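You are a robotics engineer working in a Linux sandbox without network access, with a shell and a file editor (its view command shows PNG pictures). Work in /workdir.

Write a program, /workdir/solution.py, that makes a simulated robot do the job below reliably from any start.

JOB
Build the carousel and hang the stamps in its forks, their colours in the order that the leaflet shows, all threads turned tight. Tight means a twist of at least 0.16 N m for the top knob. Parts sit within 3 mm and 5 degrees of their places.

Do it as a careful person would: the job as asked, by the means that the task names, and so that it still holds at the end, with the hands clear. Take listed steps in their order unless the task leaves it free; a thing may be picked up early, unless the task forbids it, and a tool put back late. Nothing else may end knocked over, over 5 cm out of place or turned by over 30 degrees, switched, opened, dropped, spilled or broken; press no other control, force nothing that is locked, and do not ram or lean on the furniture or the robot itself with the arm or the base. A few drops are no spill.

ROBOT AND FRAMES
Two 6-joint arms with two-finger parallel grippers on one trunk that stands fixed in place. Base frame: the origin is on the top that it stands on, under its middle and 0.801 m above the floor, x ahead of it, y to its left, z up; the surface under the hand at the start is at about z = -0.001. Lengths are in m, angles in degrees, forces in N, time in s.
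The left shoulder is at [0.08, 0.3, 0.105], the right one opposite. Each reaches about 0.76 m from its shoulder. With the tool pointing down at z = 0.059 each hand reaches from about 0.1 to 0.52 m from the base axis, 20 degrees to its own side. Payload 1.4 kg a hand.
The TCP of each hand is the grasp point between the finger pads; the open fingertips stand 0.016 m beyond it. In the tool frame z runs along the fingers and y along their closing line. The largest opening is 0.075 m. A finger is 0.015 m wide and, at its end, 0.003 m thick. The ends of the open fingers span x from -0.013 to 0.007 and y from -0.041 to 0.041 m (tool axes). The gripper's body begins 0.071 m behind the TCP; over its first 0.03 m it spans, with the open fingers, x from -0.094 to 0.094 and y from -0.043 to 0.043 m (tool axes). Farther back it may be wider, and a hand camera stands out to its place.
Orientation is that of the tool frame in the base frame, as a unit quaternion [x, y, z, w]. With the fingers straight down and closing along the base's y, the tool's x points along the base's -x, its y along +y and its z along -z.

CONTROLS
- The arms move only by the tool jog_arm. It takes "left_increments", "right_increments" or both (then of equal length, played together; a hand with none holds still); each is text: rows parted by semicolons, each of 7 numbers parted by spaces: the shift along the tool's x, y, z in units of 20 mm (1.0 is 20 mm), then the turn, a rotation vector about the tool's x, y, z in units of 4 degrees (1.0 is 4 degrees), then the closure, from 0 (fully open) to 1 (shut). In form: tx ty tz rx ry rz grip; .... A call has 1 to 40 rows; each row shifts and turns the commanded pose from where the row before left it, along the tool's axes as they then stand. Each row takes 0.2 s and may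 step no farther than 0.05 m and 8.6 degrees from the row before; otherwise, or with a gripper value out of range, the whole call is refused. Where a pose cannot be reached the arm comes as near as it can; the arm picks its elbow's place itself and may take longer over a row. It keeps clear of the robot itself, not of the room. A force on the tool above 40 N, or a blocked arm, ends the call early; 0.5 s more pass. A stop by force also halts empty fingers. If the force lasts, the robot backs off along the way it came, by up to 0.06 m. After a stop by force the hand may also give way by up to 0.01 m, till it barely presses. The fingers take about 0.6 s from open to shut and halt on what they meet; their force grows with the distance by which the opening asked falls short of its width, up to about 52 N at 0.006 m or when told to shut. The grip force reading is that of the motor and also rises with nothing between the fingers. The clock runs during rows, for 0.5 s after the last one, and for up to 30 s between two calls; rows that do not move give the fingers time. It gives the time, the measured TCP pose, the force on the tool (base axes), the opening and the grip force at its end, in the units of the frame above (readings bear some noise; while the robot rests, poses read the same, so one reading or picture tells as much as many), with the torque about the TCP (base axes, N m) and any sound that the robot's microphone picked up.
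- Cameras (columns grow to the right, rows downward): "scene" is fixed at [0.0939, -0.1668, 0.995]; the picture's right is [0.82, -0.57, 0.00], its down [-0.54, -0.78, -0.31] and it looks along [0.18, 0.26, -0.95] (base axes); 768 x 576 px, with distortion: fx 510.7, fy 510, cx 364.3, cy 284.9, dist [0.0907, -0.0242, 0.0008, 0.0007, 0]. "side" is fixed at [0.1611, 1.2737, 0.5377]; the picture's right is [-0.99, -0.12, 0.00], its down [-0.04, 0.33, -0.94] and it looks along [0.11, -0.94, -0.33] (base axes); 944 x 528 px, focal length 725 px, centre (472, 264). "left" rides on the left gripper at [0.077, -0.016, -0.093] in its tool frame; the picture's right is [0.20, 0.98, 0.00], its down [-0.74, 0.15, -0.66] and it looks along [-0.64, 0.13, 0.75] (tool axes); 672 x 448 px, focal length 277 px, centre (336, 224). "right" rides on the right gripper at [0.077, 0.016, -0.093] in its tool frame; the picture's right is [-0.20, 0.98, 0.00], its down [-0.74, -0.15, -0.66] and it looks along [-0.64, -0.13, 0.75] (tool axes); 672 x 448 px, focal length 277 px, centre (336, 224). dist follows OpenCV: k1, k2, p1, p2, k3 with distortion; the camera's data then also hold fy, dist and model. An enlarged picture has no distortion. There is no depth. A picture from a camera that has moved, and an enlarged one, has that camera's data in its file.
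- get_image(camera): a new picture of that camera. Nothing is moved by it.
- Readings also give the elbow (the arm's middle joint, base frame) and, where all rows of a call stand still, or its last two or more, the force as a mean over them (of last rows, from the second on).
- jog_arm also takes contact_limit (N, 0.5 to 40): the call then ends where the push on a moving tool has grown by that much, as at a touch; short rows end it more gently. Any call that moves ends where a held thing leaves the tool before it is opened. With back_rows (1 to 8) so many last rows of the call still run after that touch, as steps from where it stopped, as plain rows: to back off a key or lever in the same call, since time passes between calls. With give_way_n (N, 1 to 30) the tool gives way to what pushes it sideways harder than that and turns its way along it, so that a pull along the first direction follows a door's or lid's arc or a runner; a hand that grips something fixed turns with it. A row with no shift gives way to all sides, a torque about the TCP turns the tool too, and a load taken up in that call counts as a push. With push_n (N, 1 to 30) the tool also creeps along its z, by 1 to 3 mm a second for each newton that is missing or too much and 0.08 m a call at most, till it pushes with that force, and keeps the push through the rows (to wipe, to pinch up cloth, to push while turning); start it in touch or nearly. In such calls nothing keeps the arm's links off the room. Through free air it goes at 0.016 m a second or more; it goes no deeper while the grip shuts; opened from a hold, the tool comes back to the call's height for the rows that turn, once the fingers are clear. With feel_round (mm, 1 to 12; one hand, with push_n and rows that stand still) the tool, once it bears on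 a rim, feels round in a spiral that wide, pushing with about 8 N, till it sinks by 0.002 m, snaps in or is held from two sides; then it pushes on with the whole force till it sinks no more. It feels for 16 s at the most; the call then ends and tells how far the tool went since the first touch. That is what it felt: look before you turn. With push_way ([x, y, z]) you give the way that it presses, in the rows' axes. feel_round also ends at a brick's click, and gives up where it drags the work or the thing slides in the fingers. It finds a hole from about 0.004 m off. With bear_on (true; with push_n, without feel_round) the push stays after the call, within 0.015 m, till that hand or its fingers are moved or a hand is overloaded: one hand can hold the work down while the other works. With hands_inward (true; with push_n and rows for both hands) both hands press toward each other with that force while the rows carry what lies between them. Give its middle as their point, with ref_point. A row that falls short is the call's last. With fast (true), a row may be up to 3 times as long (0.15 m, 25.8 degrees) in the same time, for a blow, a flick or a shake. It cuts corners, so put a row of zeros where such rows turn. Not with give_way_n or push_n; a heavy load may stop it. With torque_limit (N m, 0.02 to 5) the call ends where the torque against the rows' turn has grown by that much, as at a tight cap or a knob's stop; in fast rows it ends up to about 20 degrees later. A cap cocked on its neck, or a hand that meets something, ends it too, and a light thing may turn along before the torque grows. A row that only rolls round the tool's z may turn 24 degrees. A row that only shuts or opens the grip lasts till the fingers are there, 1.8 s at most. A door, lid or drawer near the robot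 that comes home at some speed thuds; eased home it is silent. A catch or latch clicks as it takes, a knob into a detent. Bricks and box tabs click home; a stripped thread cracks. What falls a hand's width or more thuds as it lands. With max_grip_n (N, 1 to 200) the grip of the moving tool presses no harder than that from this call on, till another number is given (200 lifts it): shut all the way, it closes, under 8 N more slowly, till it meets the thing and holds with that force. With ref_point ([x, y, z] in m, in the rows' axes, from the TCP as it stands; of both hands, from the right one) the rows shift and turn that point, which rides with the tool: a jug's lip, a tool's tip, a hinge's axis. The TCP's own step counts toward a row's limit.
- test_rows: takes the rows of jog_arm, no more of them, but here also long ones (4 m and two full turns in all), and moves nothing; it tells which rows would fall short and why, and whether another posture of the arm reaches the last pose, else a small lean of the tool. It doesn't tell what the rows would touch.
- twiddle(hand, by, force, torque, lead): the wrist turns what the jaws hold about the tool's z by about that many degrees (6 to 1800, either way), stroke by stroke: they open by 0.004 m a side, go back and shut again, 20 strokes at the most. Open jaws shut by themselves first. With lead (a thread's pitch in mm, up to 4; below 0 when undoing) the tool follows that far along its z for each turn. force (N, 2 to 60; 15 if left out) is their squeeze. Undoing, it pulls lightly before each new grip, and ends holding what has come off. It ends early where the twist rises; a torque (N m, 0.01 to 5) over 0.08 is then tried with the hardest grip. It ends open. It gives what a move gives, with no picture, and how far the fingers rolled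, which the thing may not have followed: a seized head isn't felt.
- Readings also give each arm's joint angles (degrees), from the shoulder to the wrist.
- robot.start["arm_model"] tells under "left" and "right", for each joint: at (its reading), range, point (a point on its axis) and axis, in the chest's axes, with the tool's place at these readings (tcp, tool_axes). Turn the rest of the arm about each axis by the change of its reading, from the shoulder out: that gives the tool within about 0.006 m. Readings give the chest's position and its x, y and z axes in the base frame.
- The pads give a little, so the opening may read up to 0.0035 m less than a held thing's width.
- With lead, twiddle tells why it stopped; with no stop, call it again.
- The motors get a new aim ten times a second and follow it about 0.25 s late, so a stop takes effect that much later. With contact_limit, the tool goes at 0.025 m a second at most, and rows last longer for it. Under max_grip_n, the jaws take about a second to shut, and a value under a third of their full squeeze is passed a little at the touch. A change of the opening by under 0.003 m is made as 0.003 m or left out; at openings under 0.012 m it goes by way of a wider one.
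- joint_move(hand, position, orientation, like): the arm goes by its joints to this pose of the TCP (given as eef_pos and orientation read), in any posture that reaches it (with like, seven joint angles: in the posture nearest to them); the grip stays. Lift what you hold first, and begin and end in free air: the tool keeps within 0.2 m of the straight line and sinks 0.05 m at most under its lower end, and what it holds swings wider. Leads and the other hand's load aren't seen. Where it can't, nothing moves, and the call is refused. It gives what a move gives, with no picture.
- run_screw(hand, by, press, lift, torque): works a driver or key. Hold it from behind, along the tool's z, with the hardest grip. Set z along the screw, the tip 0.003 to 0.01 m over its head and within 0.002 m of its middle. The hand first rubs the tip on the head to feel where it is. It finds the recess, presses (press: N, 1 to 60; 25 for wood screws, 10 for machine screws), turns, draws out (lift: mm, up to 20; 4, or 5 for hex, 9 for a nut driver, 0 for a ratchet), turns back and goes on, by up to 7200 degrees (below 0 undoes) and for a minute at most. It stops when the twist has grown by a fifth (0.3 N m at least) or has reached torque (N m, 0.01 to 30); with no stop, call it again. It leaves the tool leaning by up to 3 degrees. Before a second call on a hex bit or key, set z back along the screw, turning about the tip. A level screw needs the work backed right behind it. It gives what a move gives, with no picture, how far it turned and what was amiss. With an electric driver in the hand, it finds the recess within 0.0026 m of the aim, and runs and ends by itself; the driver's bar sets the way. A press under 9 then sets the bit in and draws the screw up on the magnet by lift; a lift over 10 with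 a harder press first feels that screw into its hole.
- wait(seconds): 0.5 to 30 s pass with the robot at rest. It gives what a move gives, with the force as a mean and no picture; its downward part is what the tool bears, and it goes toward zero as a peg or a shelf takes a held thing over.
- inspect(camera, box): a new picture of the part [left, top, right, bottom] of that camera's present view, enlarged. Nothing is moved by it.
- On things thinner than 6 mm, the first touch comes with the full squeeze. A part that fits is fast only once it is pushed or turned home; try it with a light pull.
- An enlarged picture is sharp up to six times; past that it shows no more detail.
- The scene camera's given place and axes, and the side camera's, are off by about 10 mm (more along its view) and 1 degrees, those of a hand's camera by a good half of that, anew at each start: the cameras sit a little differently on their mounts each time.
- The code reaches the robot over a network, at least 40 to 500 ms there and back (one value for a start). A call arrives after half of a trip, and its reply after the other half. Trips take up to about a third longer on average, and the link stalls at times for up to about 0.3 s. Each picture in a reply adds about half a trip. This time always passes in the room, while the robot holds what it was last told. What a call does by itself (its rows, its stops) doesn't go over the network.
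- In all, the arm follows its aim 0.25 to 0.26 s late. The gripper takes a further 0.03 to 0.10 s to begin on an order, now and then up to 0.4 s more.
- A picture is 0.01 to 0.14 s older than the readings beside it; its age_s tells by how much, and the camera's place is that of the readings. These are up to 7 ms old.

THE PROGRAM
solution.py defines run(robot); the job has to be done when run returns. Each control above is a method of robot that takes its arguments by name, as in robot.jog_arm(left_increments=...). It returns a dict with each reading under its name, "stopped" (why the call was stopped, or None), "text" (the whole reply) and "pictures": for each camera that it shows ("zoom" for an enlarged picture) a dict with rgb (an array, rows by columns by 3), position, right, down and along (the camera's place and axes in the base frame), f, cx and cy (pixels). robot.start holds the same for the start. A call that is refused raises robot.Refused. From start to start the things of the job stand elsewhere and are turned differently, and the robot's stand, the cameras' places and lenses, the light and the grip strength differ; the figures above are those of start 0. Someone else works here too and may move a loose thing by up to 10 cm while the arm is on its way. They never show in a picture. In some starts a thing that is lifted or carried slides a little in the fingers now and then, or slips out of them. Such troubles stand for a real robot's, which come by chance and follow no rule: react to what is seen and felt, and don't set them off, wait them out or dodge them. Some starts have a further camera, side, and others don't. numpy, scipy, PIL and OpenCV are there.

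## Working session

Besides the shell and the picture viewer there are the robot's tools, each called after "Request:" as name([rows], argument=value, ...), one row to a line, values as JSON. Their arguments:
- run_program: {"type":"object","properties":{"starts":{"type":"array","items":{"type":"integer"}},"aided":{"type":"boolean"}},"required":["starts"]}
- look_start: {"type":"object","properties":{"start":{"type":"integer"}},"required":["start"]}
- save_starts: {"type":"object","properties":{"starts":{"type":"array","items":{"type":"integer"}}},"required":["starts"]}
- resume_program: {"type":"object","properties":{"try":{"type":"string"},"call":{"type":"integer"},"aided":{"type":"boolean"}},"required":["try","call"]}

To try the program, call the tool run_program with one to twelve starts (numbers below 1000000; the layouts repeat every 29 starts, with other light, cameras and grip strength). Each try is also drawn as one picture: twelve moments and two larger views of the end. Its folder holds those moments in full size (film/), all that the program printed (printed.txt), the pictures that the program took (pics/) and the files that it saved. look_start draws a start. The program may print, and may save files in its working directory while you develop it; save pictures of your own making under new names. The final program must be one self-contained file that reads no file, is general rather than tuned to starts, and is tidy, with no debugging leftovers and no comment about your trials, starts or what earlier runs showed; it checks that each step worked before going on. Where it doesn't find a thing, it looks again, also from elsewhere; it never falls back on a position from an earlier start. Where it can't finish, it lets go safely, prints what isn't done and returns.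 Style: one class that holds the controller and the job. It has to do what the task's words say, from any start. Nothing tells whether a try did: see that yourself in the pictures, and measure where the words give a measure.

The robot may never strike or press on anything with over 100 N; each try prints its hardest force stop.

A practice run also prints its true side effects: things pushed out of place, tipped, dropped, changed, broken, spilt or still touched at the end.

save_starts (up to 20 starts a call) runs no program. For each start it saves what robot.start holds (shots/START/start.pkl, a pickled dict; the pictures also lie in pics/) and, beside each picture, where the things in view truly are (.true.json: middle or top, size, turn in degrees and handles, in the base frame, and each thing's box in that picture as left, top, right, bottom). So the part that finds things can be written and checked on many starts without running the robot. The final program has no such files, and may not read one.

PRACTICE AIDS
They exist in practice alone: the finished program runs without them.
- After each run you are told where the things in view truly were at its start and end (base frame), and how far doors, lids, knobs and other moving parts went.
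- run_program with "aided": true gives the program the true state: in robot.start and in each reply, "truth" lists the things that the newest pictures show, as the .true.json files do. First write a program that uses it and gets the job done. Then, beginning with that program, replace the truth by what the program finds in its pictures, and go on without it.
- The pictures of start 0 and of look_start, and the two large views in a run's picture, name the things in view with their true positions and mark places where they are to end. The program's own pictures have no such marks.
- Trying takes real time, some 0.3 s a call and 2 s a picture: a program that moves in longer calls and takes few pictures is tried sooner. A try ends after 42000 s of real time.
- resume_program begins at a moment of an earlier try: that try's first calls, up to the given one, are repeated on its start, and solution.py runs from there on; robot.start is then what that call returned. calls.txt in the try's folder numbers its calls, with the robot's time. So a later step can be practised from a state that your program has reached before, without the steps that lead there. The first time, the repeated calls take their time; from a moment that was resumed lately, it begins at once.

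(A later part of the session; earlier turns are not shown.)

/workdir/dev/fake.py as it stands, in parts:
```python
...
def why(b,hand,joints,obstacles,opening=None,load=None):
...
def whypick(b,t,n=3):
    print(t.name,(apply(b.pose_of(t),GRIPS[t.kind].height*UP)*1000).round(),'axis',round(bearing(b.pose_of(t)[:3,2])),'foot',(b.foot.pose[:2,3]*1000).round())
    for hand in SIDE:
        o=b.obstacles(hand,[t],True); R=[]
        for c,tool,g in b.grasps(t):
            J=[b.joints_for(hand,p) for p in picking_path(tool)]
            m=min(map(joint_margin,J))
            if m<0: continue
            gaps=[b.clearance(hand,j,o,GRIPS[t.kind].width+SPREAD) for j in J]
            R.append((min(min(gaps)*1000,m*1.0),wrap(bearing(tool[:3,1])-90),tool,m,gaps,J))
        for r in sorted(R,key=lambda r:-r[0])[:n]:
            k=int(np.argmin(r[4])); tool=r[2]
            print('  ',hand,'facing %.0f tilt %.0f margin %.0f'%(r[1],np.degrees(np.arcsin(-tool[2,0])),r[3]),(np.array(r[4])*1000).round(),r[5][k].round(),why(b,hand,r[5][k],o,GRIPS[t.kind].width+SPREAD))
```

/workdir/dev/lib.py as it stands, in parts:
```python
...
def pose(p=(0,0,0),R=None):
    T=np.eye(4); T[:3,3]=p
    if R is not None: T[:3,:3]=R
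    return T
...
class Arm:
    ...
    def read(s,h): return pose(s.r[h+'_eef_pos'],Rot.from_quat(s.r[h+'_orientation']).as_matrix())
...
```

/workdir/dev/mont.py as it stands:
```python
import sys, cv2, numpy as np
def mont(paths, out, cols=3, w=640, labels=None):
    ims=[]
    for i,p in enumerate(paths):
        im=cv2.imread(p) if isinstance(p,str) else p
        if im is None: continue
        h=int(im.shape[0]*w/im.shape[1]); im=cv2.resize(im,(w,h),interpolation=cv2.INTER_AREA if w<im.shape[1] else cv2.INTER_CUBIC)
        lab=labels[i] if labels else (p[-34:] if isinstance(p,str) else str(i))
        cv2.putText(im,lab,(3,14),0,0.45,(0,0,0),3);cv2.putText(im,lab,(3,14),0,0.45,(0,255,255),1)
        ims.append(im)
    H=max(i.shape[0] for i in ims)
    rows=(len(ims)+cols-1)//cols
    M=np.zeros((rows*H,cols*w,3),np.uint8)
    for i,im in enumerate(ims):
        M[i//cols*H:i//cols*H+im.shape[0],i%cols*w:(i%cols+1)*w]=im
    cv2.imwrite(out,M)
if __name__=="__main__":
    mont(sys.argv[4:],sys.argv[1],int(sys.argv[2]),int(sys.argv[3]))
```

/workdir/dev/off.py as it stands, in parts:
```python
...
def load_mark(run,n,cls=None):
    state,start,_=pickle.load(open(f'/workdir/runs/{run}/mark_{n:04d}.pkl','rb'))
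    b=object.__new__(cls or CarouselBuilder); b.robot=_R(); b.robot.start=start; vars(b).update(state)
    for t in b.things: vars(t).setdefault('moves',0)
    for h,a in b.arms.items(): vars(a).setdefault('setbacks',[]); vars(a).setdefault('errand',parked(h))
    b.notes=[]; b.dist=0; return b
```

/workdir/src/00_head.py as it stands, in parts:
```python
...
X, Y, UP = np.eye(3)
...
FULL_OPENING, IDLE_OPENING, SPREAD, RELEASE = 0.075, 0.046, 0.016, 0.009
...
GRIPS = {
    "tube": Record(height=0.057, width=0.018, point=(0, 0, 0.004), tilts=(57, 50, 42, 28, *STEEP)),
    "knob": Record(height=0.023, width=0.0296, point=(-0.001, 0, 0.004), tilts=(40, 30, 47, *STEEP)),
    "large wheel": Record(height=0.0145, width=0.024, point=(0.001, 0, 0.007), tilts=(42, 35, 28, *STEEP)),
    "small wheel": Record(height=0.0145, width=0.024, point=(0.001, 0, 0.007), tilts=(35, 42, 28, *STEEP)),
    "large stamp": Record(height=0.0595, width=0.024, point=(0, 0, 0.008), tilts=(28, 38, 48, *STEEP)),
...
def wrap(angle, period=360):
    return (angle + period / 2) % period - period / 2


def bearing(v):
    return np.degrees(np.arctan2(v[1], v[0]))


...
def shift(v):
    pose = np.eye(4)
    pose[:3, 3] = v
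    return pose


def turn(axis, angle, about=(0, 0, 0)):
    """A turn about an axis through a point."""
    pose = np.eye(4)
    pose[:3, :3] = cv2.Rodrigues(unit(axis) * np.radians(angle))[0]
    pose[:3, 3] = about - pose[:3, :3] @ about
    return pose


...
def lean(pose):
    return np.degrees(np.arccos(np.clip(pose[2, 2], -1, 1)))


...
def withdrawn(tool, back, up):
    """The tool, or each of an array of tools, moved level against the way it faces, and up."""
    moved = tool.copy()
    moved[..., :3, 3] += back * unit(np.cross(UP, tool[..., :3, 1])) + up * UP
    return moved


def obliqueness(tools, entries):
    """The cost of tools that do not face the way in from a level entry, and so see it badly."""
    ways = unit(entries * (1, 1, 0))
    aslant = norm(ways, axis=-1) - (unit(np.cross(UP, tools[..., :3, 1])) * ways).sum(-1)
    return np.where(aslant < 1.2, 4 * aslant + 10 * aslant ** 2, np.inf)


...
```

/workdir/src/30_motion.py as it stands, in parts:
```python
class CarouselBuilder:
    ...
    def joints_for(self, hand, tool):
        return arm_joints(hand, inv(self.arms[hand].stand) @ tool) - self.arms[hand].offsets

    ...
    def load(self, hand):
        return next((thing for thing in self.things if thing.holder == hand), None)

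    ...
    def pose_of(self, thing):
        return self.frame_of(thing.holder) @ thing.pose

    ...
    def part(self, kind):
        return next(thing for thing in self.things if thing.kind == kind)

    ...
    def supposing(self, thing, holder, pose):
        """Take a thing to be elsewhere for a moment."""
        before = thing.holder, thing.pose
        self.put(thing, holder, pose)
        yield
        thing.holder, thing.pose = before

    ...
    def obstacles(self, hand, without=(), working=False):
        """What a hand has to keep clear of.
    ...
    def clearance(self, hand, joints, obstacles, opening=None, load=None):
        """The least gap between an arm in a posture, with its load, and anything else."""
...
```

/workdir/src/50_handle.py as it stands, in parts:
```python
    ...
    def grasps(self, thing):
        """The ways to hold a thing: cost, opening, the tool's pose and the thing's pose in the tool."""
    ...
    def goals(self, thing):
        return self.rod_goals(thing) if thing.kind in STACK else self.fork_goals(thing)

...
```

Request:
run_program(starts=[33,34,38,39,41])

```text
start 33: the simulator could not run this start; take another

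start 34: the program ran to its end; ended at 1467 s after 1362 calls; force stops 0; side effects: none; picture: runs/021_start34/film.png
truly, at the start (base frame, m): carousel foot middle [0.273, 0.163, 0.101], turned -161.0 degrees; spacer tube middle [0.1, -0.177, 0.031], turned -93.0 degrees; large wheel middle [0.265, -0.027, 0.014], turned -90.0 degrees; office stamp middle [0.238, 0.398, 0.039], turned 165.0 degrees; office stamp middle [0.301, 0.444, 0.039], turned -90.0 degrees; office stamp middle [0.233, 0.516, 0.039], turned -90.0 degrees; office stamp middle [0.185, 0.513, 0.039], turned 22.0 degrees; office stamp middle [0.165, 0.372, 0.039], turned -90.0 degrees; office stamp middle [0.233, 0.3, 0.039], turned -90.0 degrees; spacer tube middle [0.201, -0.182, 0.039], turned -99.0 degrees; small wheel middle [0.294, -0.185, 0.014], turned -90.0 degrees; office stamp middle [0.301, 0.516, 0.039], turned -90.0 degrees; office stamp middle [0.165, 0.444, 0.039], turned -90.0 degrees; office stamp middle [0.165, 0.3, 0.039], turned -90.0 degrees; office stamp middle [0.233, 0.444, 0.039], turned -90.0 degrees; top knob middle [0.05, -0.156, 0.011], turned 72.0 degrees
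truly, at the end (base frame, m): carousel foot middle [0.278, 0.166, 0.101], turned 117.0 degrees; spacer tube middle [0.278, 0.167, 0.139], turned -77.0 degrees; large wheel middle [0.278, 0.167, 0.096], turned -50.0 degrees; office stamp middle [0.302, 0.234, 0.076], turned -20.0 degrees; office stamp middle [0.232, 0.221, 0.076], turned -140.0 degrees; office stamp middle [0.207, 0.155, 0.076], turned -80.0 degrees; office stamp middle [0.253, 0.1, 0.076], turned -20.0 degrees; office stamp middle [0.324, 0.112, 0.076], turned 40.0 degrees; office stamp middle [0.348, 0.179, 0.076], turned 100.0 degrees; spacer tube middle [0.278, 0.167, 0.053], turned -127.0 degrees; small wheel middle [0.279, 0.167, 0.182], turned 90.0 degrees; office stamp middle [0.279, 0.207, 0.162], turned -179.0 degrees; office stamp middle [0.239, 0.166, 0.162], turned -91.0 degrees; office stamp middle [0.277, 0.126, 0.162], turned -178.0 degrees; office stamp middle [0.32, 0.167, 0.162], turned 91.0 degrees; top knob middle [0.278, 0.166, 0.208], turned 14.0 degrees

start 38: the program ran to its end; ended at 796 s after 601 calls; force stops 0; side effects: none; picture: runs/021_start38/film.png
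truly, at the start (base frame, m): carousel foot middle [0.321, 0.129, 0.097], turned -45.0 degrees; spacer tube middle [0.155, -0.083, 0.028], turned 43.0 degrees; large wheel middle [0.302, -0.063, 0.011], turned -93.0 degrees; office stamp middle [0.312, 0.346, 0.036], turned 147.0 degrees; office stamp middle [0.346, 0.421, 0.036], turned 164.0 degrees; office stamp middle [0.303, 0.483, 0.036], turned -93.0 degrees; office stamp middle [0.234, 0.502, 0.036], turned -47.0 degrees; office stamp middle [0.227, 0.343, 0.036], turned -93.0 degrees; office stamp middle [0.291, 0.268, 0.036], turned -93.0 degrees; spacer tube middle [0.225, -0.231, 0.036], turned -93.0 degrees; small wheel middle [0.323, -0.222, 0.011], turned -93.0 degrees; office stamp middle [0.371, 0.48, 0.036], turned -93.0 degrees; office stamp middle [0.37, 0.368, 0.036], turned -32.0 degrees; office stamp middle [0.223, 0.272, 0.036], turned -93.0 degrees; office stamp middle [0.299, 0.411, 0.036], turned -93.0 degrees; top knob middle [0.182, 0.15, 0.01], turned 176.0 degrees
truly, at the end (base frame, m): carousel foot middle [0.321, 0.129, 0.097], turned -45.0 degrees; spacer tube middle [0.155, -0.083, 0.028], turned 43.0 degrees; large wheel middle [0.321, 0.129, 0.093], turned -1.0 degrees; office stamp middle [0.312, 0.346, 0.036], turned 147.0 degrees; office stamp middle [0.346, 0.421, 0.036], turned 164.0 degrees; office stamp middle [0.265, -0.117, 0.036], turned 180.0 degrees; office stamp middle [0.248, 0.128, 0.071], turned -90.0 degrees; office stamp middle [0.284, 0.068, 0.072], turned -30.0 degrees; office stamp middle [0.291, 0.268, 0.036], turned -93.0 degrees; spacer tube middle [0.321, 0.129, 0.05], turned -47.0 degrees; small wheel middle [0.323, -0.222, 0.011], turned -93.0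 degrees; office stamp middle [0.371, 0.48, 0.036], turned -93.0 degrees; office stamp middle [0.37, 0.368, 0.036], turned -32.0 degrees; office stamp middle [0.223, 0.272, 0.036], turned -93.0 degrees; office stamp middle [0.299, 0.411, 0.036], turned -93.0 degrees; top knob middle [0.182, 0.15, 0.01], turned 176.0 degrees

start 39: the program ran to its end; ended at 568 s after 564 calls; force stops 0; side effects: none; picture: runs/021_start39/film.png
truly, at the start (base frame, m): carousel foot middle [0.311, 0.148, 0.101], turned -91.0 degrees; spacer tube middle [0.165, 0.022, 0.032], turned -102.0 degrees; large wheel middle [0.325, -0.059, 0.015], turned -100.0 degrees; office stamp middle [0.348, 0.368, 0.04], turned -99.0 degrees; office stamp middle [0.329, 0.531, 0.04], turned -85.0 degrees; office stamp middle [0.369, 0.51, 0.04], turned -99.0 degrees; office stamp middle [0.417, 0.369, 0.04], turned 149.0 degrees; office stamp middle [0.303, 0.394, 0.04], turned -112.0 degrees; office stamp middle [0.337, 0.297, 0.04], turned -99.0 degrees; spacer tube middle [0.229, -0.165, 0.04], turned 14.0 degrees; small wheel middle [0.327, -0.219, 0.015], turned -100.0 degrees; office stamp middle [0.409, 0.485, 0.04], turned 168.0 degrees; office stamp middle [0.296, 0.48, 0.04], turned -87.0 degrees; office stamp middle [0.27, 0.307, 0.04], turned -99.0 degrees; office stamp middle [0.404, 0.435, 0.04], turned 24.0 degrees; top knob middle [0.188, -0.111, 0.022], turned 93.0 degrees
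truly, at the end (base frame, m): carousel foot middle [0.311, 0.148, 0.101], turned -91.0 degrees; spacer tube middle [0.311, 0.147, 0.054], turned -125.0 degrees; large wheel middle [0.311, 0.147, 0.097], turned 56.0 degrees; office stamp middle [0.343, 0.084, 0.076], turned 25.0 degrees; office stamp middle [0.329, 0.531, 0.04], turned -85.0 degrees; office stamp middle [0.369, 0.51, 0.04], turned -99.0 degrees; office stamp middle [0.417, 0.369, 0.04], turned 149.0 degrees; office stamp middle [0.264, -0.041, 0.04], turned -180.0 degrees; office stamp middle [0.272, 0.088, 0.076], turned -35.0 degrees; spacer tube middle [0.228, -0.165, 0.04], turned 14.0 degrees; small wheel middle [0.326, -0.219, 0.015], turned -100.0 degrees; office stamp middle [0.409, 0.485, 0.04], turned 168.0 degrees; office stamp middle [0.296, 0.48, 0.04], turned -87.0 degrees; office stamp middle [0.27, 0.307, 0.04], turned -99.0 degrees; office stamp middle [0.404, 0.435, 0.04], turned 24.0 degrees; top knob middle [0.187, -0.111, 0.022], turned 93.0 degrees

start 41: the program ran to its end; ended at 1212 s after 1052 calls; force stops 0; side effects: none; picture: runs/021_start41/film.png
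truly, at the start (base frame, m): carousel foot middle [0.355, 0.105, 0.102], turned -91.0 degrees; spacer tube middle [0.196, 0.149, 0.033], turned -91.0 degrees; large wheel middle [0.309, -0.094, 0.016], turned -99.0 degrees; office stamp middle [0.37, 0.325, 0.041], turned 158.0 degrees; office stamp middle [0.419, 0.369, 0.041], turned -99.0 degrees; office stamp middle [0.381, 0.463, 0.041], turned -98.0 degrees; office stamp middle [0.295, 0.461, 0.041], turned -99.0 degrees; office stamp middle [0.273, 0.319, 0.041], turned -99.0 degrees; office stamp middle [0.33, 0.237, 0.041], turned -99.0 degrees; spacer tube middle [0.21, -0.23, 0.041], turned -89.0 degrees; small wheel middle [0.312, -0.28, 0.016], turned -127.0 degrees; office stamp middle [0.43, 0.44, 0.041], turned -99.0 degrees; office stamp middle [0.284, 0.39, 0.041], turned -99.0 degrees; office stamp middle [0.421, 0.197, 0.041], turned -33.0 degrees; office stamp middle [0.352, 0.379, 0.041], turned -99.0 degrees; top knob middle [0.145, -0.094, 0.016], turned -84.0 degrees
truly, at the end (base frame, m): carousel foot middle [0.355, 0.105, 0.102], turned -91.0 degrees; spacer tube middle [0.224, -0.426, 0.038], turned 136.0 degrees; large wheel middle [0.355, 0.104, 0.098], turned 85.0 degrees; office stamp middle [0.413, 0.063, 0.078], turned -125.0 degrees; office stamp middle [0.42, 0.135, 0.078], turned 115.0 degrees; office stamp middle [0.36, 0.175, 0.078], turned 175.0 degrees; office stamp middle [0.296, 0.144, 0.078], turned -125.0 degrees; office stamp middle [0.291, 0.074, 0.078], turned -65.0 degrees; office stamp middle [0.349, 0.032, 0.078], turned -5.0 degrees; spacer tube middle [0.355, 0.104, 0.055], turned -15.0 degrees; small wheel middle [0.312, -0.28, 0.016], turned -127.0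 degrees; office stamp middle [0.43, 0.44, 0.041], turned -99.0 degrees; office stamp middle [0.284, 0.39, 0.041], turned -99.0 degrees; office stamp middle [0.421, 0.197, 0.041], turned -33.0 degrees; office stamp middle [0.352, 0.379, 0.041], turned -99.0 degrees; top knob middle [0.145, -0.094, 0.016], turned -84.0 degrees
```

```bash
cd /workdir && dev/S 021
```

```text
== runs/021_start34
  kno:r12 PUT@221 kno:r13 PUT@253 tub:l5 lar:l4 ora:l2 yel:l3 gre:l6 red:l8 ~90ora:l10 bla:l5 blu:l11 tub:l1 sma:l1 kno:r5 pin:l3 whi:l5 ~-60whi:l11 ~-60whi:l12 pur:l5 tea:r3 PUT@1304 tea:r4 (shows red stamp None [0.64]) (shows black stamp None [0.65]) 
  <1351> The carousel is built and filled.
   END n1362 t1467 c145 478 MB
== runs/021_start38
  tub:l4 lar:l4 gre:l2 blu:l4 yel:l5 ~60blu:r9 
  <392> Looking again: the blue stamp is not seen at the large wheel.
   blu:r2 ~30blu:r7 ~-30blu:r6 ~30blu:r7 ~-30blu:r6 ~30blu:r7 ~-30blu:r6 PUT@587 
  <599> Not done: a large stamp is not fitted; a large stamp is not fitted; a large stamp is not fitted; a large stamp is not fitted; a tube is not fitted; a 
   END n601 t796 c80 480 MB
== runs/021_start39
  tub:r4 lar:l4 bla:l2 red:l2 blu:l6 ~60red:r10 ~30red:r6 ~30bla:r6 ~-90red:r10 ~30red:r7 ~30red:r7 ~30bla:r7 PUT@551 
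  <562> Not done: a large stamp is not fitted; a large stamp is not fitted; a large stamp is not fitted; a large stamp is not fitted; a tube is not fitted; a 
   END n564 t568 c72 485 MB
== runs/021_start41
  unfound(foot) unfound(foot) 
  <30> Looking again: the foot is nowhere to be seen.
   unfound(foot) unfound(foot) 
  <58> Looking again: the foot is nowhere to be seen.
   tub:l4 lar:l4 bla:l2 red:l3 ora:l6 ~90bla:l8 blu:l3 gre:l3 ~60gre:l8 yel:l3 tub:r1 
  <649> Looking again: the tube does not come to rest over the rod.
   unfound(small wheel) unfound(small wheel) stop@705(short : row 12 (row 12: joint 4 at its end (1 is at the shoulder); short by 0.005 ) 
  <705> Looking again: the left arm was stopped on its way.
   unfound(small wheel) unfound(small wheel) stop@758(short : row 12 (row 12: joint 4 at its end (1 is at the shoulder); short by 0.005 ) 
  <758> Looking again: the left arm was stopped on its way.
   unfound(small wheel) unfound(small wheel) stop@811(short : row 12 (row 12: joint 4 at its end (1 is at the shoulder); short by 0.005 ) 
  <811> Looking again: the left arm was stopped on its way.
   unfound(small wheel) unfound(small wheel) stop@864(short : row 12 (row 12: joint 4 at its end (1 is at the shoulder); short by 0.005 ) 
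  <864> Looking again: the left arm was stopped on its way.
   unfound(small wheel) unfound(small wheel) stop@917(short : row 12 (row 12: joint 4 at its end (1 is at the shoulder); short by 0.004 ) 
  <917> Looking again: the left arm was stopped on its way.
   unfound(small wheel) unfound(small wheel) stop@970(short : row 12 (row 12: joint 4 at its end (1 is at the shoulder); short by 0.004 ) 
  <970> Looking again: the left arm was stopped on its way.
   unfound(small wheel) unfound(small wheel) stop@1023(short : row 12 (row 12: joint 4 at its end (1 is at the shoulder); short by 0.004 ) 
  <1023> Looking again: the left arm was stopped on its way.
   PUT@1036 
  <1050> Not done: a tube is not fitted; a small wheel is not fitted; a knob is not fitted; a small stamp is not fitted; a small stamp is not fitted; a small s
   END n1052 t1212 c123 493 MB
```

```bash
cd /workdir && dev/R 021_start38 290 470; cat runs/021_start38/marks.txt | tr '\n' ' '; cat dev/off.py
```

```text
[290 t376 c39] onrod [0.8]
[297 t378 c40] PICK green stamp left cost 2.2 pick 50/28 place -56/28 [229. 500. 66.] [284. 192. 44.] 0
[303 t395 c40] see green stamp [0.77] [0.4 1.9 6.4 0.8 -0.4 -0.4]
[307 t400 c40] see green stamp [0.76] [0.3 0.6 0.8 0.2 0. -0.1]
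[311 t406 c40] see green stamp [0.76] [-0.4 0.9 0.4 -0.2 -0.4 0.]
[315 t414 c42] fork [36.9 0.9 9.2] [0.3 -0.1 -1.] [0.78, 0.79]
[318 t418 c43] fork [26.4 -0.3 8.6] [0.3 -0.4 -0.2] [0.77, 0.79]
[321 t422 c44] fork [2.4 0.1 10.2] [-0.5 -0. 0.5] [0.77, 0.73]
[329 t433 c44] fork [-0.6 -0. 0.1] [0.3 0.2 -0.6] [0.75, 0.75]
[333 t435 c45] PICK blue stamp left cost 4.2 pick -30/28 place -29/28 [221. 345. 68.] [246. 131. 43.] 0
[336 t440 c45] see blue stamp [0.78] [0.5 -0.1 3.5 -0.2 -0.3 -0.1]
[339 t444 c45] see blue stamp [0.79] [0.6 0.9 0.9 0.1 0. 0.4]
[344 t451 c45] see blue stamp [0.78] [-0.1 -0.3 0.5 -0.1 -0.1 -0.2]
[348 t459 c47] fork [33.1 -1. 9.5] [-0.8 0. 0.5] [0.76, 0.72]
[351 t463 c47] fork [25.5 0.1 9.3] [0.2 0. -0.] [0.78, 0.72]
[354 t467 c48] fork [2.6 -0.8 8.9] [-0.1 -0.6 -0.3] [0.78, 0.7]
[360 t476 c48] fork [-1.6 0.9 -0.3] [-0.3 0.1 -0.] [0.75, 0.71]
[361 t478 c49] PICK yellow stamp left cost 5.4 pick 30/28 place -89/27 [296. 481. 71.] [356. 189. 43.] 0
[364 t483 c49] see yellow stamp [0.77] [2.2 1.8 1.8 0.4 0.1 -0.2]
[366 t486 c49] see yellow stamp [0.75] [1.1 0.5 -0.2 0. -0.1 0.2]
[372 t494 c49] see yellow stamp [0.73] [-0.1 0.5 1. 0.4 0.5 -0.1]
[373 t496 c50] PICK blue stamp right cost 9.4 pick 10/28 place 70/26 [243. 130. 108.] [279. 67. 44.] 60
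[380 t512 c51] see blue stamp [0.72] [-2.5 1.6 1.8 0.3 -0.7 -0.2]
[382 t514 c51] see blue stamp [0.75] [0.4 0.9 -1.5 0.2 0.5 0.4]
[389 t522 c51] see blue stamp [0.78] [0.6 -1.1 2.8 0.1 -0.3 -1.]
[390 t522 c51] fork [9.2 6.1 6.8] [1.1 2.1 1.7] [0.77, 0.45]
[392 t528 c52] fork unseen [0.77, 0.39]
Looking again: the blue stamp is not seen at the large wheel.
[397 t541 c53] turn large wheel -3
[419 t560 c58] PICK blue stamp right cost 1.5 pick 60/28 place 60/28 [277. 60. 110.] [281. 67. 42.] 0
[423 t569 c58] see blue stamp [0.72] [3.6 4.8 -0.5 2.4 -1.1 -4.7]
[425 t571 c58] see blue stamp [0.76] [0.2 0.8 -0.7 -0.3 0.1 -0.3]
[431 t578 c59] see blue stamp [0.8] [-0.6 0.2 1.1 0.8 0.2 0.3]
[432 t578 c59] fork [-0.4 -0.7 3.8] [0.5 2.4 -7.2] [0.77, 0.64]
[434 t581 c60] fork [-0.1 -0.6 5.7] [-0.1 -0.3 1.7] [0.75, 0.64]
[441 t591 c61] fork [-0.1 -0.7 1.1] [0.3 0.1 -0.2] [0.74, 0.64]
[444 t593 c61] PICK blue stamp right cost 6.9 pick 60/28 place 90/25 [280. 65. 109.] [319. 58. 45.] 30
[447 t596 c61] see blue stamp [0.74] [-1.6 1.7 -0.6 0. 0.1 0.3]
[449 t598 c61] see blue stamp [0.77] [0.2 0.4 -0.3 0. -0.2 -0.2]
[454 t604 c62] see blue stamp [0.8] [-0.3 -0.1 0. -0. 0.1 0.]
[455 t604 c62] fork [-0.7 -0.9 0.7] [1.3 2.1 -0.3] [0.8, 0.63]
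[457 t609 c63] fork [1.1 0.8 6.5] [0.3 -0.1 -0.] [0.75, 0.67]
[464 t618 c64] fork [0.2 0.3 1.1] [0.2 0.5 -1.7] [0.75, 0.66]
[465 t621 c64] PICK blue stamp right cost 5.9 pick 90/28 place 62/24 [319. 53. 110.] [283. 67. 46.] -30
[468 t623 c64] see blue stamp [0.75] [-1.3 1. -0.3 0.1 0. 0.2]
[470 t625 c64] see blue stamp [0.72] [-0.5 1.6 -0.7 -0.2 0.1 0.]
149 0149 197 0197 237 0237 253 0253 291 0291 312 0312 330 0330 345 0345 361 0361 373 0373 419 0419 442 0442 465 0465 487 0487 508 0508 528 0528 549 0549 import sys,pickle,time,glob,os
os.environ['OPENBLAS_NUM_THREADS']='1'
sys.path.insert(0,'/workdir/dev')
for _f in sorted(glob.glob('/workdir/src/*.py')): pass
exec(compile(''.join(open(_f).read() for _f in sorted(glob.glob('/workdir/src/*.py'))),'src','exec'))
from mont import mont
np.set_printoptions(suppress=True,precision=2,linewidth=170)
def draw(view,kind,pose,screens=(),im=None,col=(0,255,0),above=-1,count=400):
    if im is None: im=(255*(view.rgb[...,::-1]/255.)**0.75).astype('u1').copy()
    p,px,n=outline(view,kind,pose,screens,count,above)
    for u in px: cv2.circle(im,tuple(np.round((u-0.5)*16).astype(int)),10,col,-1,cv2.LINE_AA,4)
    return im
def crop(im,px,pad=20,asp=1.0):
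    lo=px.min(0)-pad;hi=px.max(0)+pad;c=(lo+hi)/2;h=max((hi-lo)[1],(hi-lo)[0]/asp)
    return cv2.getRectSubPix(im,(int(h*asp),int(h)),(float(c[0]),float(c[1])))
def readpose(r,h):
    T=shift(r[h+'_eef_pos']);T[:3,:3]=Rotation.from_quat(r[h+'_orientation']).as_matrix(); return T
def kind_of_truth(t):
    return {'carousel foot':'foot','spacer tube':'tube','top knob':'knob','large wheel':'large wheel','small wheel':'small wheel'}.get(t['name']) or (('large stamp' if sorted(t['size'])[1]>0.034 else 'small stamp') if t['name']=='office stamp' else None)
def truth_pose(t): return shift([*t['centre'][:2],t['foot_top_z'][0]])@turn(UP,t['yaw'])
def lv(run,n):
    d=pickle.load(open(f'/workdir/runs/{run}/views/{n:04d}.pkl','rb')); d['rgb']=cv2.imdecode(d['rgb'],1); return studied(Record(**d))
U6=np.array([1000,1000,1000,1,1,1])
class _R:
    class Refused(Exception): pass
def load_mark(run,n,cls=None):
    state,start,_=pickle.load(open(f'/workdir/runs/{run}/mark_{n:04d}.pkl','rb'))
    b=object.__new__(cls or CarouselBuilder); b.robot=_R(); b.robot.start=start; vars(b).update(state)
    for t in b.things: vars(t).setdefault('moves',0)
    for h,a in b.arms.items(): vars(a).setdefault('setbacks',[]); vars(a).setdefault('errand',parked(h))
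    b.notes=[]; b.dist=0; return b
```

```bash
cd /workdir && dev/R 021_start39 310 400; cat runs/021_start39/marks.txt | tr '\n' ' '; dev/R 021_start41 600 660
```

```text
[312 t314 c46] fork [-1.5 0.3 -0.3] [0.1 0.4 -0.1] [0.76, 0.7]
[313 t316 c46] PICK red stamp left cost 2.4 pick -10/28 place -3/28 [339. 372. 70.] [234. 152. 44.] 0
[316 t319 c46] see red stamp [0.79] [0.5 -0.3 2.1 -0.3 -0.4 0.]
[318 t321 c47] see red stamp [0.8] [0.5 -0.8 -0.2 0.2 0.2 -0.1]
[322 t326 c47] see red stamp [0.76] [0.3 -0.1 0.5 0.9 0. -0.2]
[326 t333 c48] fork [34.9 0.4 7.3] [-0.8 0.8 0.6] [0.8, 0.77]
[330 t336 c49] fork [24.6 0.1 9.3] [-0.5 0.5 0.4] [0.81, 0.77]
[333 t340 c49] fork [3.5 0.2 8.8] [-0.3 -0.1 -0.4] [0.81, 0.73]
[339 t347 c50] fork [-1.6 -0.2 -0.6] [-0.5 0.5 -0.2] [0.75, 0.71]
[340 t349 c50] PICK blue stamp left cost 5.5 pick 10/28 place -89/28 [295. 397. 70.] [344. 210. 44.] 0
[343 t353 c50] see blue stamp [0.74] [0.7 -0.4 2.7 0.1 -0.5 -0.4]
[345 t355 c50] see blue stamp [0.81] [-0.2 0.4 -0. -0.1 0. 0.3]
[352 t362 c51] see blue stamp [0.78] [0.5 -0. 1. 0.7 0.5 -0.2]
[359 t363 c51] PICK red stamp right cost 10.1 pick 10/38 place 70/36 [230. 150. 107.] [268. 87. 44.] 60
[366 t378 c51] see red stamp [0.74] [-0.6 0.7 1.1 -0.1 -0.1 -0.4]
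[368 t379 c51] see red stamp [0.76] [-1.6 0.7 1.2 0.1 -0.3 0.2]
[374 t384 c52] see red stamp [0.75] [0.6 0.7 0.2 0.2 -0.3 -1.1]
[375 t384 c52] fork [1.6 -0.8 3.5] [0.5 3.2 -0.7] [0.76, 0.7]
[377 t390 c53] fork [2.9 1.4 4.4] [-1. -0.8 0.7] [0.77, 0.74]
[385 t398 c54] fork [0.1 1.2 0.9] [0. 0.8 -1.1] [0.74, 0.74]
[390 t400 c54] PICK red stamp right cost 6.5 pick 50/28 place 81/24 [267. 87. 109.] [305. 80. 45.] 30
[393 t403 c54] see red stamp [0.76] [-2.5 0.4 -0.1 -0. -0.2 0.1]
[395 t404 c54] see red stamp [0.75] [0.2 0.3 0. 0. -0. -0.]
149 0149 192 0192 237 0237 250 0250 281 0281 297 0297 313 0313 323 0323 340 0340 353 0353 386 0386 413 0413 435 0435 457 0457 486 0486 512 0512 533 0533 [600 t799 c73] PICK tube right cost 0.6 pick 70/57 place 53/57 [192. 147. 59.] [353. 106. 108.] 0
[606 t820 c73] see tube [0.84] [1.7 2.3 -0.4 -0.1 0.3 -0.3]
[608 t823 c73] see tube [0.7] [0.7 0. 0.1 -0.2 0.1 -0.5]
[615 t832 c73] see tube [0.78] [-1.2 0.1 0.7 1.1 -0.3 -0.9]
[622 t845 c74] rod [2. -3.3 228.] lean 0.7 [0.69, 0.64, 0.83, 0.6]
[627 t851 c74] rod [-1.1 0.2 208.9] lean 0.3 [0.77, 0.67, 0.88, 0.58]
[633 t857 c74] rod [-0.7 0.9 212.] lean 0.2 [0.75, 0.66, 0.89, 0.59]
[636 t859 c75] rod [1.7 -0.9 211.1] lean 0.3 [0.76, 0.67, 0.89, 0.61]
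[639 t862 c75] rod [1.9 -0.7 212.3] lean 0.4 [0.75, 0.69, 0.91, 0.6]
[643 t865 c75] rod [0.8 -1.2 212.3] lean 0.1 [0.76, 0.66, 0.89, 0.59]
[646 t868 c76] rod [-1.6 0.5 213.3] lean 0.1 [0.73, 0.67, 0.89, 0.59]
[649 t870 c76] rod [-1.7 0.2 211.7] lean 0.1 [0.79, 0.65, 0.89, 0.59]
Looking again: the tube does not come to rest over the rod.
[656 t888 c78] turn large wheel 0
```

```bash
cd /workdir && python3 - <<'E'
s=open('dev/fake.py').read()
s=s.replace("for c,tool,g in b.grasps(t):","for c,op,tool,g in b.grasps(t):").replace("gaps=[b.clearance(hand,j,o,GRIPS[t.kind].width+SPREAD) for j in J]","gaps=[b.clearance(hand,j,o,op) for j in J]")
s+='''
def whyplace(b,t,n=12):
    hand=t.holder; R=[]
    for g in b.goals(t):
        tool=g.pose@inv(t.pose); P=[tool,shift(g.entry)@tool,withdrawn(tool,*g.exit)]; J=[b.joints_for(hand,p) for p in P]; m=min(map(joint_margin,J))
        ob=obliqueness(tool,g.entry)
        if m<-5 or ob==np.inf: continue
        body=g.wheel if g.spin else b.foot
        with b.supposing(body,body.holder,b.pose_of(body)@turn(UP,g.spin)): o=b.obstacles(hand,[t],True)
        rel=GRIPS[t.kind].width+RELEASE; L=(None,t,None)
        gaps=[b.clearance(hand,j,o,rel,l) for j,l in zip(J,L)]; k=int(np.argmin(gaps))
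        R.append('  spin %d facing %.0f tilt %.0f margin %.0f obl %.1f'%(g.spin,wrap(bearing(tool[:3,1])-90),180-lean(tool),m,ob)+f' {(np.array(gaps)*1000).round()} {J[k].round()} {why(b,hand,J[k],o,rel,L[k])}')
    print('\\n'.join(R[:n]))
'''
open('dev/fake.py','w').write(s)
E
cat > /tmp/t.py <<'E'
exec(open('/workdir/dev/fake.py').read())
for run,n in (('021_start38',373),('021_start38',442),('021_start38',465),('021_start39',353),('021_start39',386),('021_start39',413)):
    b=load_mark(run,n); t=b.load('left'); print(run,n,t.name, 'wheel',round(bearing(b.part('large wheel').pose[:3,0]))); whyplace(b,t)
E
python3 /tmp/t.py
```

```text
021_start38 373 yellow stamp wheel 57
  spin -30 facing -119 tilt 28 margin -5 obl 0.9 [ 5. 11. 33.] [  16.   22.   82.   83.   61. -105.] {'things': (5, 180, [7.0, 17.0, 11.0])}
  spin 0 facing -89 tilt 28 margin 13 obl 0.9 [ 4. 11. 33.] [ 12.   7. 102.  65.  60. -75.] {'things': (4, 180, [7.0, 17.0, 11.0])}
  spin 30 facing -59 tilt 28 margin 27 obl 0.9 [ 6. 12. 33.] [ 13.  -9. 119.  51.  68. -42.] {'things': (6, 180, [7.0, 17.0, 11.0])}
  spin 60 facing -29 tilt 28 margin 33 obl 0.9 [ 7. 13. 33.] [ 23. -21. 128.  46.  84.  -5.] {'things': (7, 184, [7.0, 19.0, 13.0])}
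  spin 90 facing 1 tilt 28 margin 27 obl 0.9 [ 7. 14. 34.] [ 38. -21. 127.  52. 104.  37.] {'things': (7, 184, [7.0, 19.0, 13.0])}
  spin 120 facing 31 tilt 28 margin 12 obl 0.9 [ 7. 13. 33.] [ 50.  -8. 116.  66. 114.  80.] {'things': (7, 184, [7.0, 19.0, 13.0])}
021_start38 442 yellow stamp wheel 120
  spin -90 facing -117 tilt 28 margin -4 obl 0.9 [ 5. 10. 33.] [  15.   21.   84.   82.   61. -103.] {'things': (5, 180, [7.0, 17.0, 11.0])}
  spin -60 facing -87 tilt 28 margin 14 obl 0.9 [ 5. 10. 33.] [ 11.   6. 103.  64.  61. -73.] {'things': (5, 180, [7.0, 17.0, 11.0])}
  spin -30 facing -57 tilt 28 margin 28 obl 0.9 [ 6. 10. 33.] [ 13. -10. 119.  51.  68. -39.] {'things': (6, 180, [7.0, 17.0, 11.0])}
  spin 0 facing -27 tilt 28 margin 33 obl 0.9 [ 4. 11. 33.] [ 23. -22. 128.  46.  85.  -2.] {'things': (4, 180, [7.0, 17.0, 11.0])}
  spin 30 facing 3 tilt 28 margin 26 obl 0.9 [ 6. 13. 34.] [ 39. -21. 126.  53. 105.  40.] {'things': (6, 180, [7.0, 17.0, 11.0])}
  spin 60 facing 33 tilt 28 margin 11 obl 0.9 [ 7. 14. 33.] [ 50.  -7. 115.  68. 115.  83.] {'things': (7, 184, [7.0, 19.0, 13.0])}
021_start38 465 yellow stamp wheel 151
  spin -120 facing -116 tilt 28 margin -3 obl 0.9 [ 6. 10. 33.] [  15.   21.   84.   81.   61. -102.] {'things': (6, 181, [5.0, 16.0, 14.0])}
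  spin -90 facing -86 tilt 28 margin 15 obl 0.9 [ 5. 10. 33.] [ 11.   5. 104.  64.  61. -72.] {'things': (5, 180, [7.0, 17.0, 11.0])}
  spin -60 facing -56 tilt 28 margin 28 obl 0.9 [ 5. 10. 33.] [ 13. -11. 120.  51.  69. -38.] {'things': (5, 180, [7.0, 17.0, 11.0])}
  spin -30 facing -26 tilt 28 margin 32 obl 0.9 [ 6. 10. 33.] [ 24. -22. 128.  46.  86.  -1.] {'things': (6, 180, [7.0, 17.0, 11.0])}
  spin 0 facing 4 tilt 28 margin 25 obl 0.9 [ 5. 11. 33.] [ 40. -21. 126.  53. 106.  41.] {'things': (5, 180, [7.0, 17.0, 11.0])}
  spin 30 facing 34 tilt 28 margin 10 obl 0.9 [ 6. 12. 33.] [ 50.  -7. 115.  68. 115.  84.] {'things': (6, 180, [7.0, 17.0, 11.0])}
021_start39 353 blue stamp wheel 58
  spin -30 facing -119 tilt 28 margin -5 obl 0.9 [ 5. 11. 34.] [  14.   19.   86.   83.   64. -107.] {'things': (5, 180, [7.0, 17.0, 11.0])}
  spin 0 facing -89 tilt 28 margin 12 obl 0.9 [ 5. 11. 35.] [ 10.   3. 104.  67.  63. -78.] {'things': (5, 180, [7.0, 17.0, 11.0])}
  spin 30 facing -59 tilt 28 margin 25 obl 0.9 [ 7. 13. 34.] [ 11. -13. 120.  53.  70. -44.] {'things': (7, 184, [7.0, 19.0, 13.0])}
  spin 60 facing -29 tilt 28 margin 30 obl 0.9 [ 8. 14. 34.] [ 21. -26. 130.  48.  86.  -7.] {'things': (8, 184, [7.0, 19.0, 13.0])}
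  spin 90 facing 1 tilt 28 margin 24 obl 0.9 [ 9. 14. 35.] [ 39. -26. 129.  53. 107.  37.] {'things': (9, 185, [6.0, 19.0, 14.0])}
  spin 120 facing 31 tilt 28 margin 10 obl 0.9 [ 8. 14. 34.] [ 52. -13. 119.  68. 118.  82.] {'things': (8, 185, [6.0, 19.0, 14.0])}
021_start39 386 blue stamp wheel 117
  spin -60 facing -90 tilt 28 margin 11 obl 0.9 [ 6. 10. 35.] [ 10.   4. 103.  68.  63. -79.] {'things': (6, 180, [7.0, 17.0, 11.0])}
  spin -30 facing -60 tilt 28 margin 24 obl 0.9 [ 6. 10. 34.] [ 10. -12. 119.  54.  69. -46.] {'things': (6, 180, [7.0, 17.0, 11.0])}
  spin 0 facing -30 tilt 28 margin 30 obl 0.9 [ 5. 11. 34.] [ 19. -26. 129.  48.  85.  -9.] {'things': (5, 180, [7.0, 17.0, 11.0])}
  spin 30 facing -0 tilt 28 margin 25 obl 0.9 [ 7. 12. 35.] [ 37. -27. 129.  53. 106.  34.] {'things': (7, 180, [7.0, 17.0, 11.0])}
  spin 60 facing 30 tilt 28 margin 11 obl 0.9 [ 8. 14. 34.] [ 50. -14. 120.  67. 118.  79.] {'things': (8, 184, [7.0, 19.0, 13.0])}
021_start39 413 blue stamp wheel 147
  spin -90 facing -90 tilt 28 margin 11 obl 0.9 [ 6. 10. 35.] [ 10.   4. 104.  68.  63. -79.] {'things': (6, 180, [7.0, 17.0, 11.0])}
  spin -60 facing -60 tilt 28 margin 24 obl 0.9 [ 6. 10. 34.] [ 10. -13. 120.  54.  69. -46.] {'things': (6, 180, [7.0, 17.0, 11.0])}
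  spin -30 facing -30 tilt 28 margin 30 obl 0.9 [ 6. 10. 34.] [ 20. -26. 129.  48.  85.  -8.] {'things': (6, 180, [7.0, 17.0, 11.0])}
  spin 0 facing 0 tilt 28 margin 25 obl 0.9 [ 5. 11. 35.] [ 38. -27. 129.  53. 106.  35.] {'things': (5, 180, [7.0, 17.0, 11.0])}
  spin 30 facing 30 tilt 28 margin 11 obl 0.9 [ 7. 12. 34.] [ 51. -14. 119.  67. 118.  80.] {'things': (7, 180, [7.0, 17.0, 11.0])}
```

```bash
cd /workdir && ls runs/021_start38/ov | awk '$0>"0385" && $0<"0435"'; python3 dev/mont.py /tmp/m.png 2 672 runs/021_start38/ov/039[02]* runs/021_start38/ov/043[24]*; awk '$1>=615 && $1<=650' runs/021_start41/match.txt; awk '$1>=615 && $1<=650' runs/021_start41/joints.txt | cut -d' ' -f1-15
```

```text
0389_right_blue_stamp.jpg
0390_right_blue_stamp.jpg
0392_right_blue_stamp.jpg
0398_scene_carousel.jpg
0423_right_blue_stamp.jpg
0425_right_blue_stamp.jpg
0431_right_blue_stamp.jpg
0432_right_blue_stamp.jpg
0434_right_blue_stamp.jpg
615 right tube 0.78 [-1.2 -0.   0.7  1.3 -0.4 -2.3]
622 right tube 0.69 [ 1.   0.1 -0.2  1.3 -1.5 -1.7]
622 right foot 0.64 [-4.5 -2.9  1.9  0.  -0.1  0.2]
622 left tube 0.83 [ 0.3 -1.5 -1.4 -0.6  0.7  0.6]
622 left foot 0.60 [ 5.3 -4.2 -2.7  0.2 -0.1 -0.3]
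625 steer 3 [ 0.  -0.1  1.5  0.1  0.  -0.1]
627 right tube 0.77 [-0.7 -0.6  0.  -1.5  1.8  0.3]
627 right foot 0.67 [ 0.5 -0.8  1.9  0.4  0.3  0.1]
627 left tube 0.88 [ 0.8 -1.2 -2.2 -0.2 -0.2 -1. ]
627 left foot 0.58 [ 5.9 -3.9 -1.5  0.1 -0.   0.1]
631 steer 4 [-0.4  0.3  0.1 -0.1  0.   0.2]
633 right tube 0.75 [ 0.2  0.7  0.1  1.4 -1.3 -1.4]
633 right foot 0.66 [ 1.  -1.  -0.2  0.7  0.6 -0. ]
633 left tube 0.89 [-0.9  0.1 -2.   0.1 -0.1 -0.1]
633 left foot 0.59 [ 5.3 -4.2 -2.9  0.2 -0.1  0.1]
634 steer 1 [ 0.2 -0.2  1.   0.2  0.1 -0.2]
636 right tube 0.76 [ 0.4  0.3  0.3 -0.2  0.   0.2]
636 right foot 0.67 [-6.  -3.5  3.5 -0.3 -0.4  0.1]
636 left tube 0.89 [-1.4  0.9 -1.4  0.6  0.4  2.1]
636 left foot 0.61 [ 5.2 -3.5 -3.   0.1 -0.1  0. ]
637 steer 1 [-0.5 -0.3 -0.5 -0.   0.5 -0.2]
639 right tube 0.75 [-0.  -0.3 -0.2  0.1  0.  -0.7]
639 right foot 0.69 [-5.8 -4.3  3.4 -0.3 -0.3  0.3]
639 left tube 0.91 [ 0.2 -1.2 -2.1  0.1  0.2  0.2]
639 left foot 0.60 [ 2.2 -2.1 -2.7  0.1 -0.2 -0.6]
641 steer 2 [ 0.1  0.8 -0.5  0.1  0.  -0.1]
643 right tube 0.76 [ 0.1  0.3 -0.3  0.1 -0.  -0.8]
643 right foot 0.66 [-7.4 -6.4  4.7 -0.3 -0.3  0.4]
643 left tube 0.89 [ 2.  -1.5 -1.8 -0.2 -0.8 -0.4]
643 left foot 0.59 [ 3.  -2.4 -2.5  0.1 -0.  -0.5]
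644 steer 1 [-0.   0.5 -0.3 -0.1  0.1 -0. ]
646 right tube 0.73 [ 0.8  0.5 -0.   1.4 -1.3  0. ]
646 right foot 0.67 [ 3.6  0.6 -2.2  0.7  0.5  0.1]
646 left tube 0.89 [-0.2 -0.6 -1.5  0.4  0.6  2.5]
646 left foot 0.59 [ 6.  -4.4 -3.3  0.2 -0.2 -0.4]
647 steer 1 [ 0.7  0.4 -0.4  0.1 -0.   0. ]
649 right tube 0.79 [ 0.5  0.3 -0.5  1.1 -1.  -0.4]
649 right foot 0.65 [ 2.1 -0.  -0.6  0.6  0.6  0.1]
649 left tube 0.89 [-0.4 -0.7 -1.9  0.1  0.1 -0. ]
649 left foot 0.59 [ 2.5 -2.6 -1.4  0.1 -0.1 -0.6]
650 steer 1 [ 0.  -0.2 -0.   0.  -0.   0.2]
618 -1 1 53.532 15.766 66.127 42.667 89.473 -1.891 53.148 15.2 66.472 42.505 89.173 -1.689
620 1 1 33.426 -42.878 113.761 61.117 90.0 0.0 31.449 -43.309 114.085 61.695 88.781 -0.765
623 -1 1 53.89 13.271 73.346 36.926 89.974 -1.557 53.91 13.627 73.131 37.488 89.565 -1.601
624 -1 1 53.89 13.271 73.346 36.926 89.974 -1.557 53.963 13.523 73.143 37.415 90.064 -1.697
625 -1 1 53.89 13.271 73.346 36.926 89.974 -1.557 53.922 13.274 73.628 36.746 90.004 -1.652
628 -1 1 53.823 13.308 73.062 37.001 89.978 -1.793 53.844 13.26 73.441 36.738 89.916 -1.628
629 -1 1 53.823 13.308 73.062 37.001 89.978 -1.793 53.923 13.286 72.997 36.811 90.138 -1.614
630 -1 1 53.823 13.308 73.062 37.001 89.978 -1.793 53.923 13.286 72.997 36.811 90.138 -1.614
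631 -1 1 53.823 13.308 73.062 37.001 89.978 -1.793 53.794 13.21 73.29 36.777 90.102 -1.663
634 -1 1 53.678 13.292 73.094 37.025 90.056 -1.806 53.726 13.347 73.171 37.013 90.038 -2.042
637 -1 1 53.848 13.401 72.876 37.284 89.957 -1.693 53.908 13.258 73.168 36.81 90.088 -2.124
640 -1 1 54.031 13.317 73.029 37.081 90.004 -1.764 53.879 13.288 72.716 37.208 89.887 -1.929
641 -1 1 54.031 13.317 73.029 37.081 90.004 -1.764 53.979 13.268 72.904 37.34 89.95 -1.917
644 -1 1 54.145 13.443 72.699 37.439 90.049 -1.766 54.08 13.263 72.942 37.262 89.944 -1.813
647 -1 1 53.852 13.371 73.068 37.105 89.757 -1.945 53.924 13.294 73.019 37.29 89.86 -1.924
650 -1 1 53.695 13.37 72.945 37.173 89.659 -2.034 53.76 13.461 72.787 37.286 89.841 -1.902
```

View /tmp/m.png

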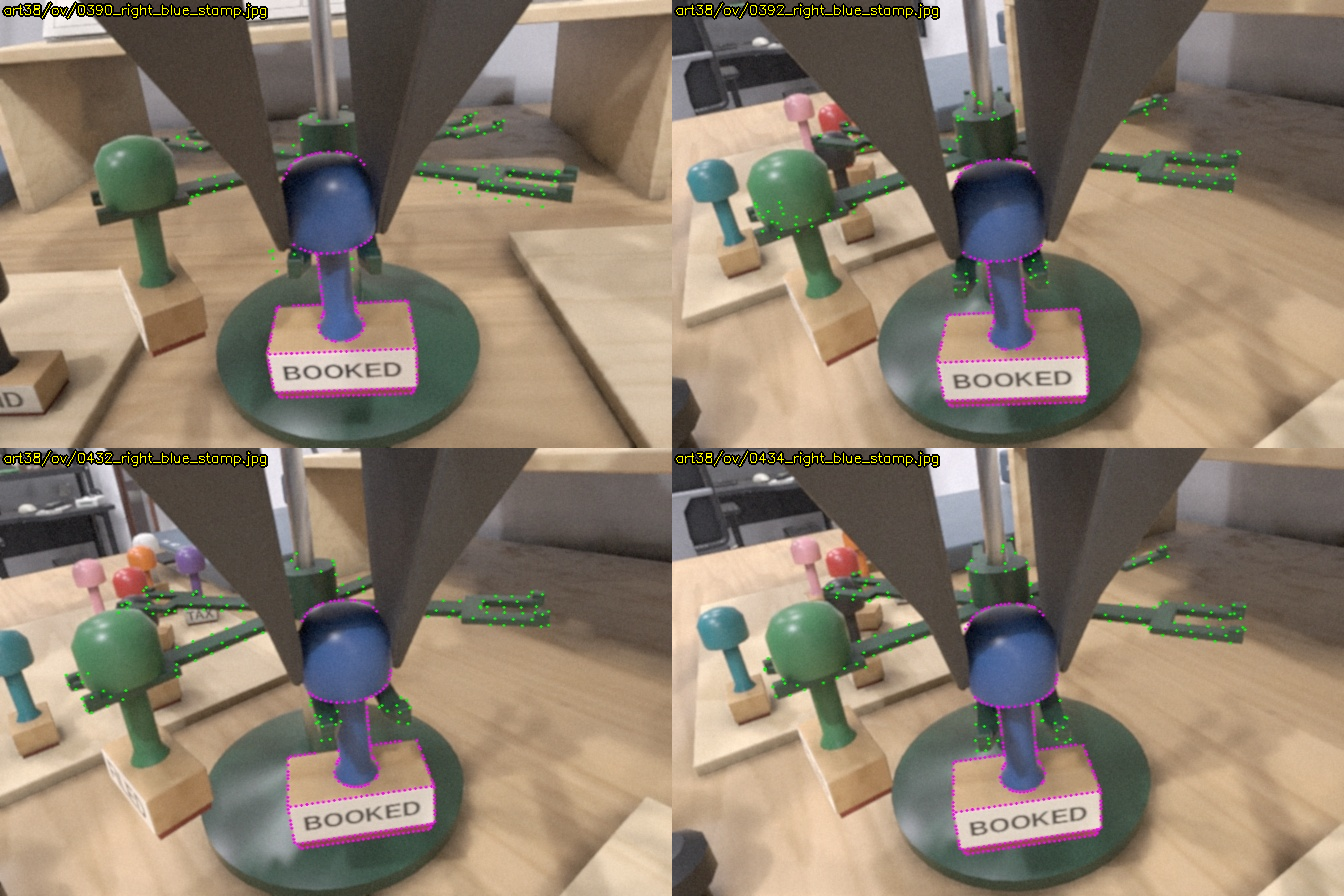

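```bash
cd /workdir && python3 dev/mont.py /tmp/m.png 2 672 runs/021_start41/ov/063[2356]*
```

```text
(no output)
```

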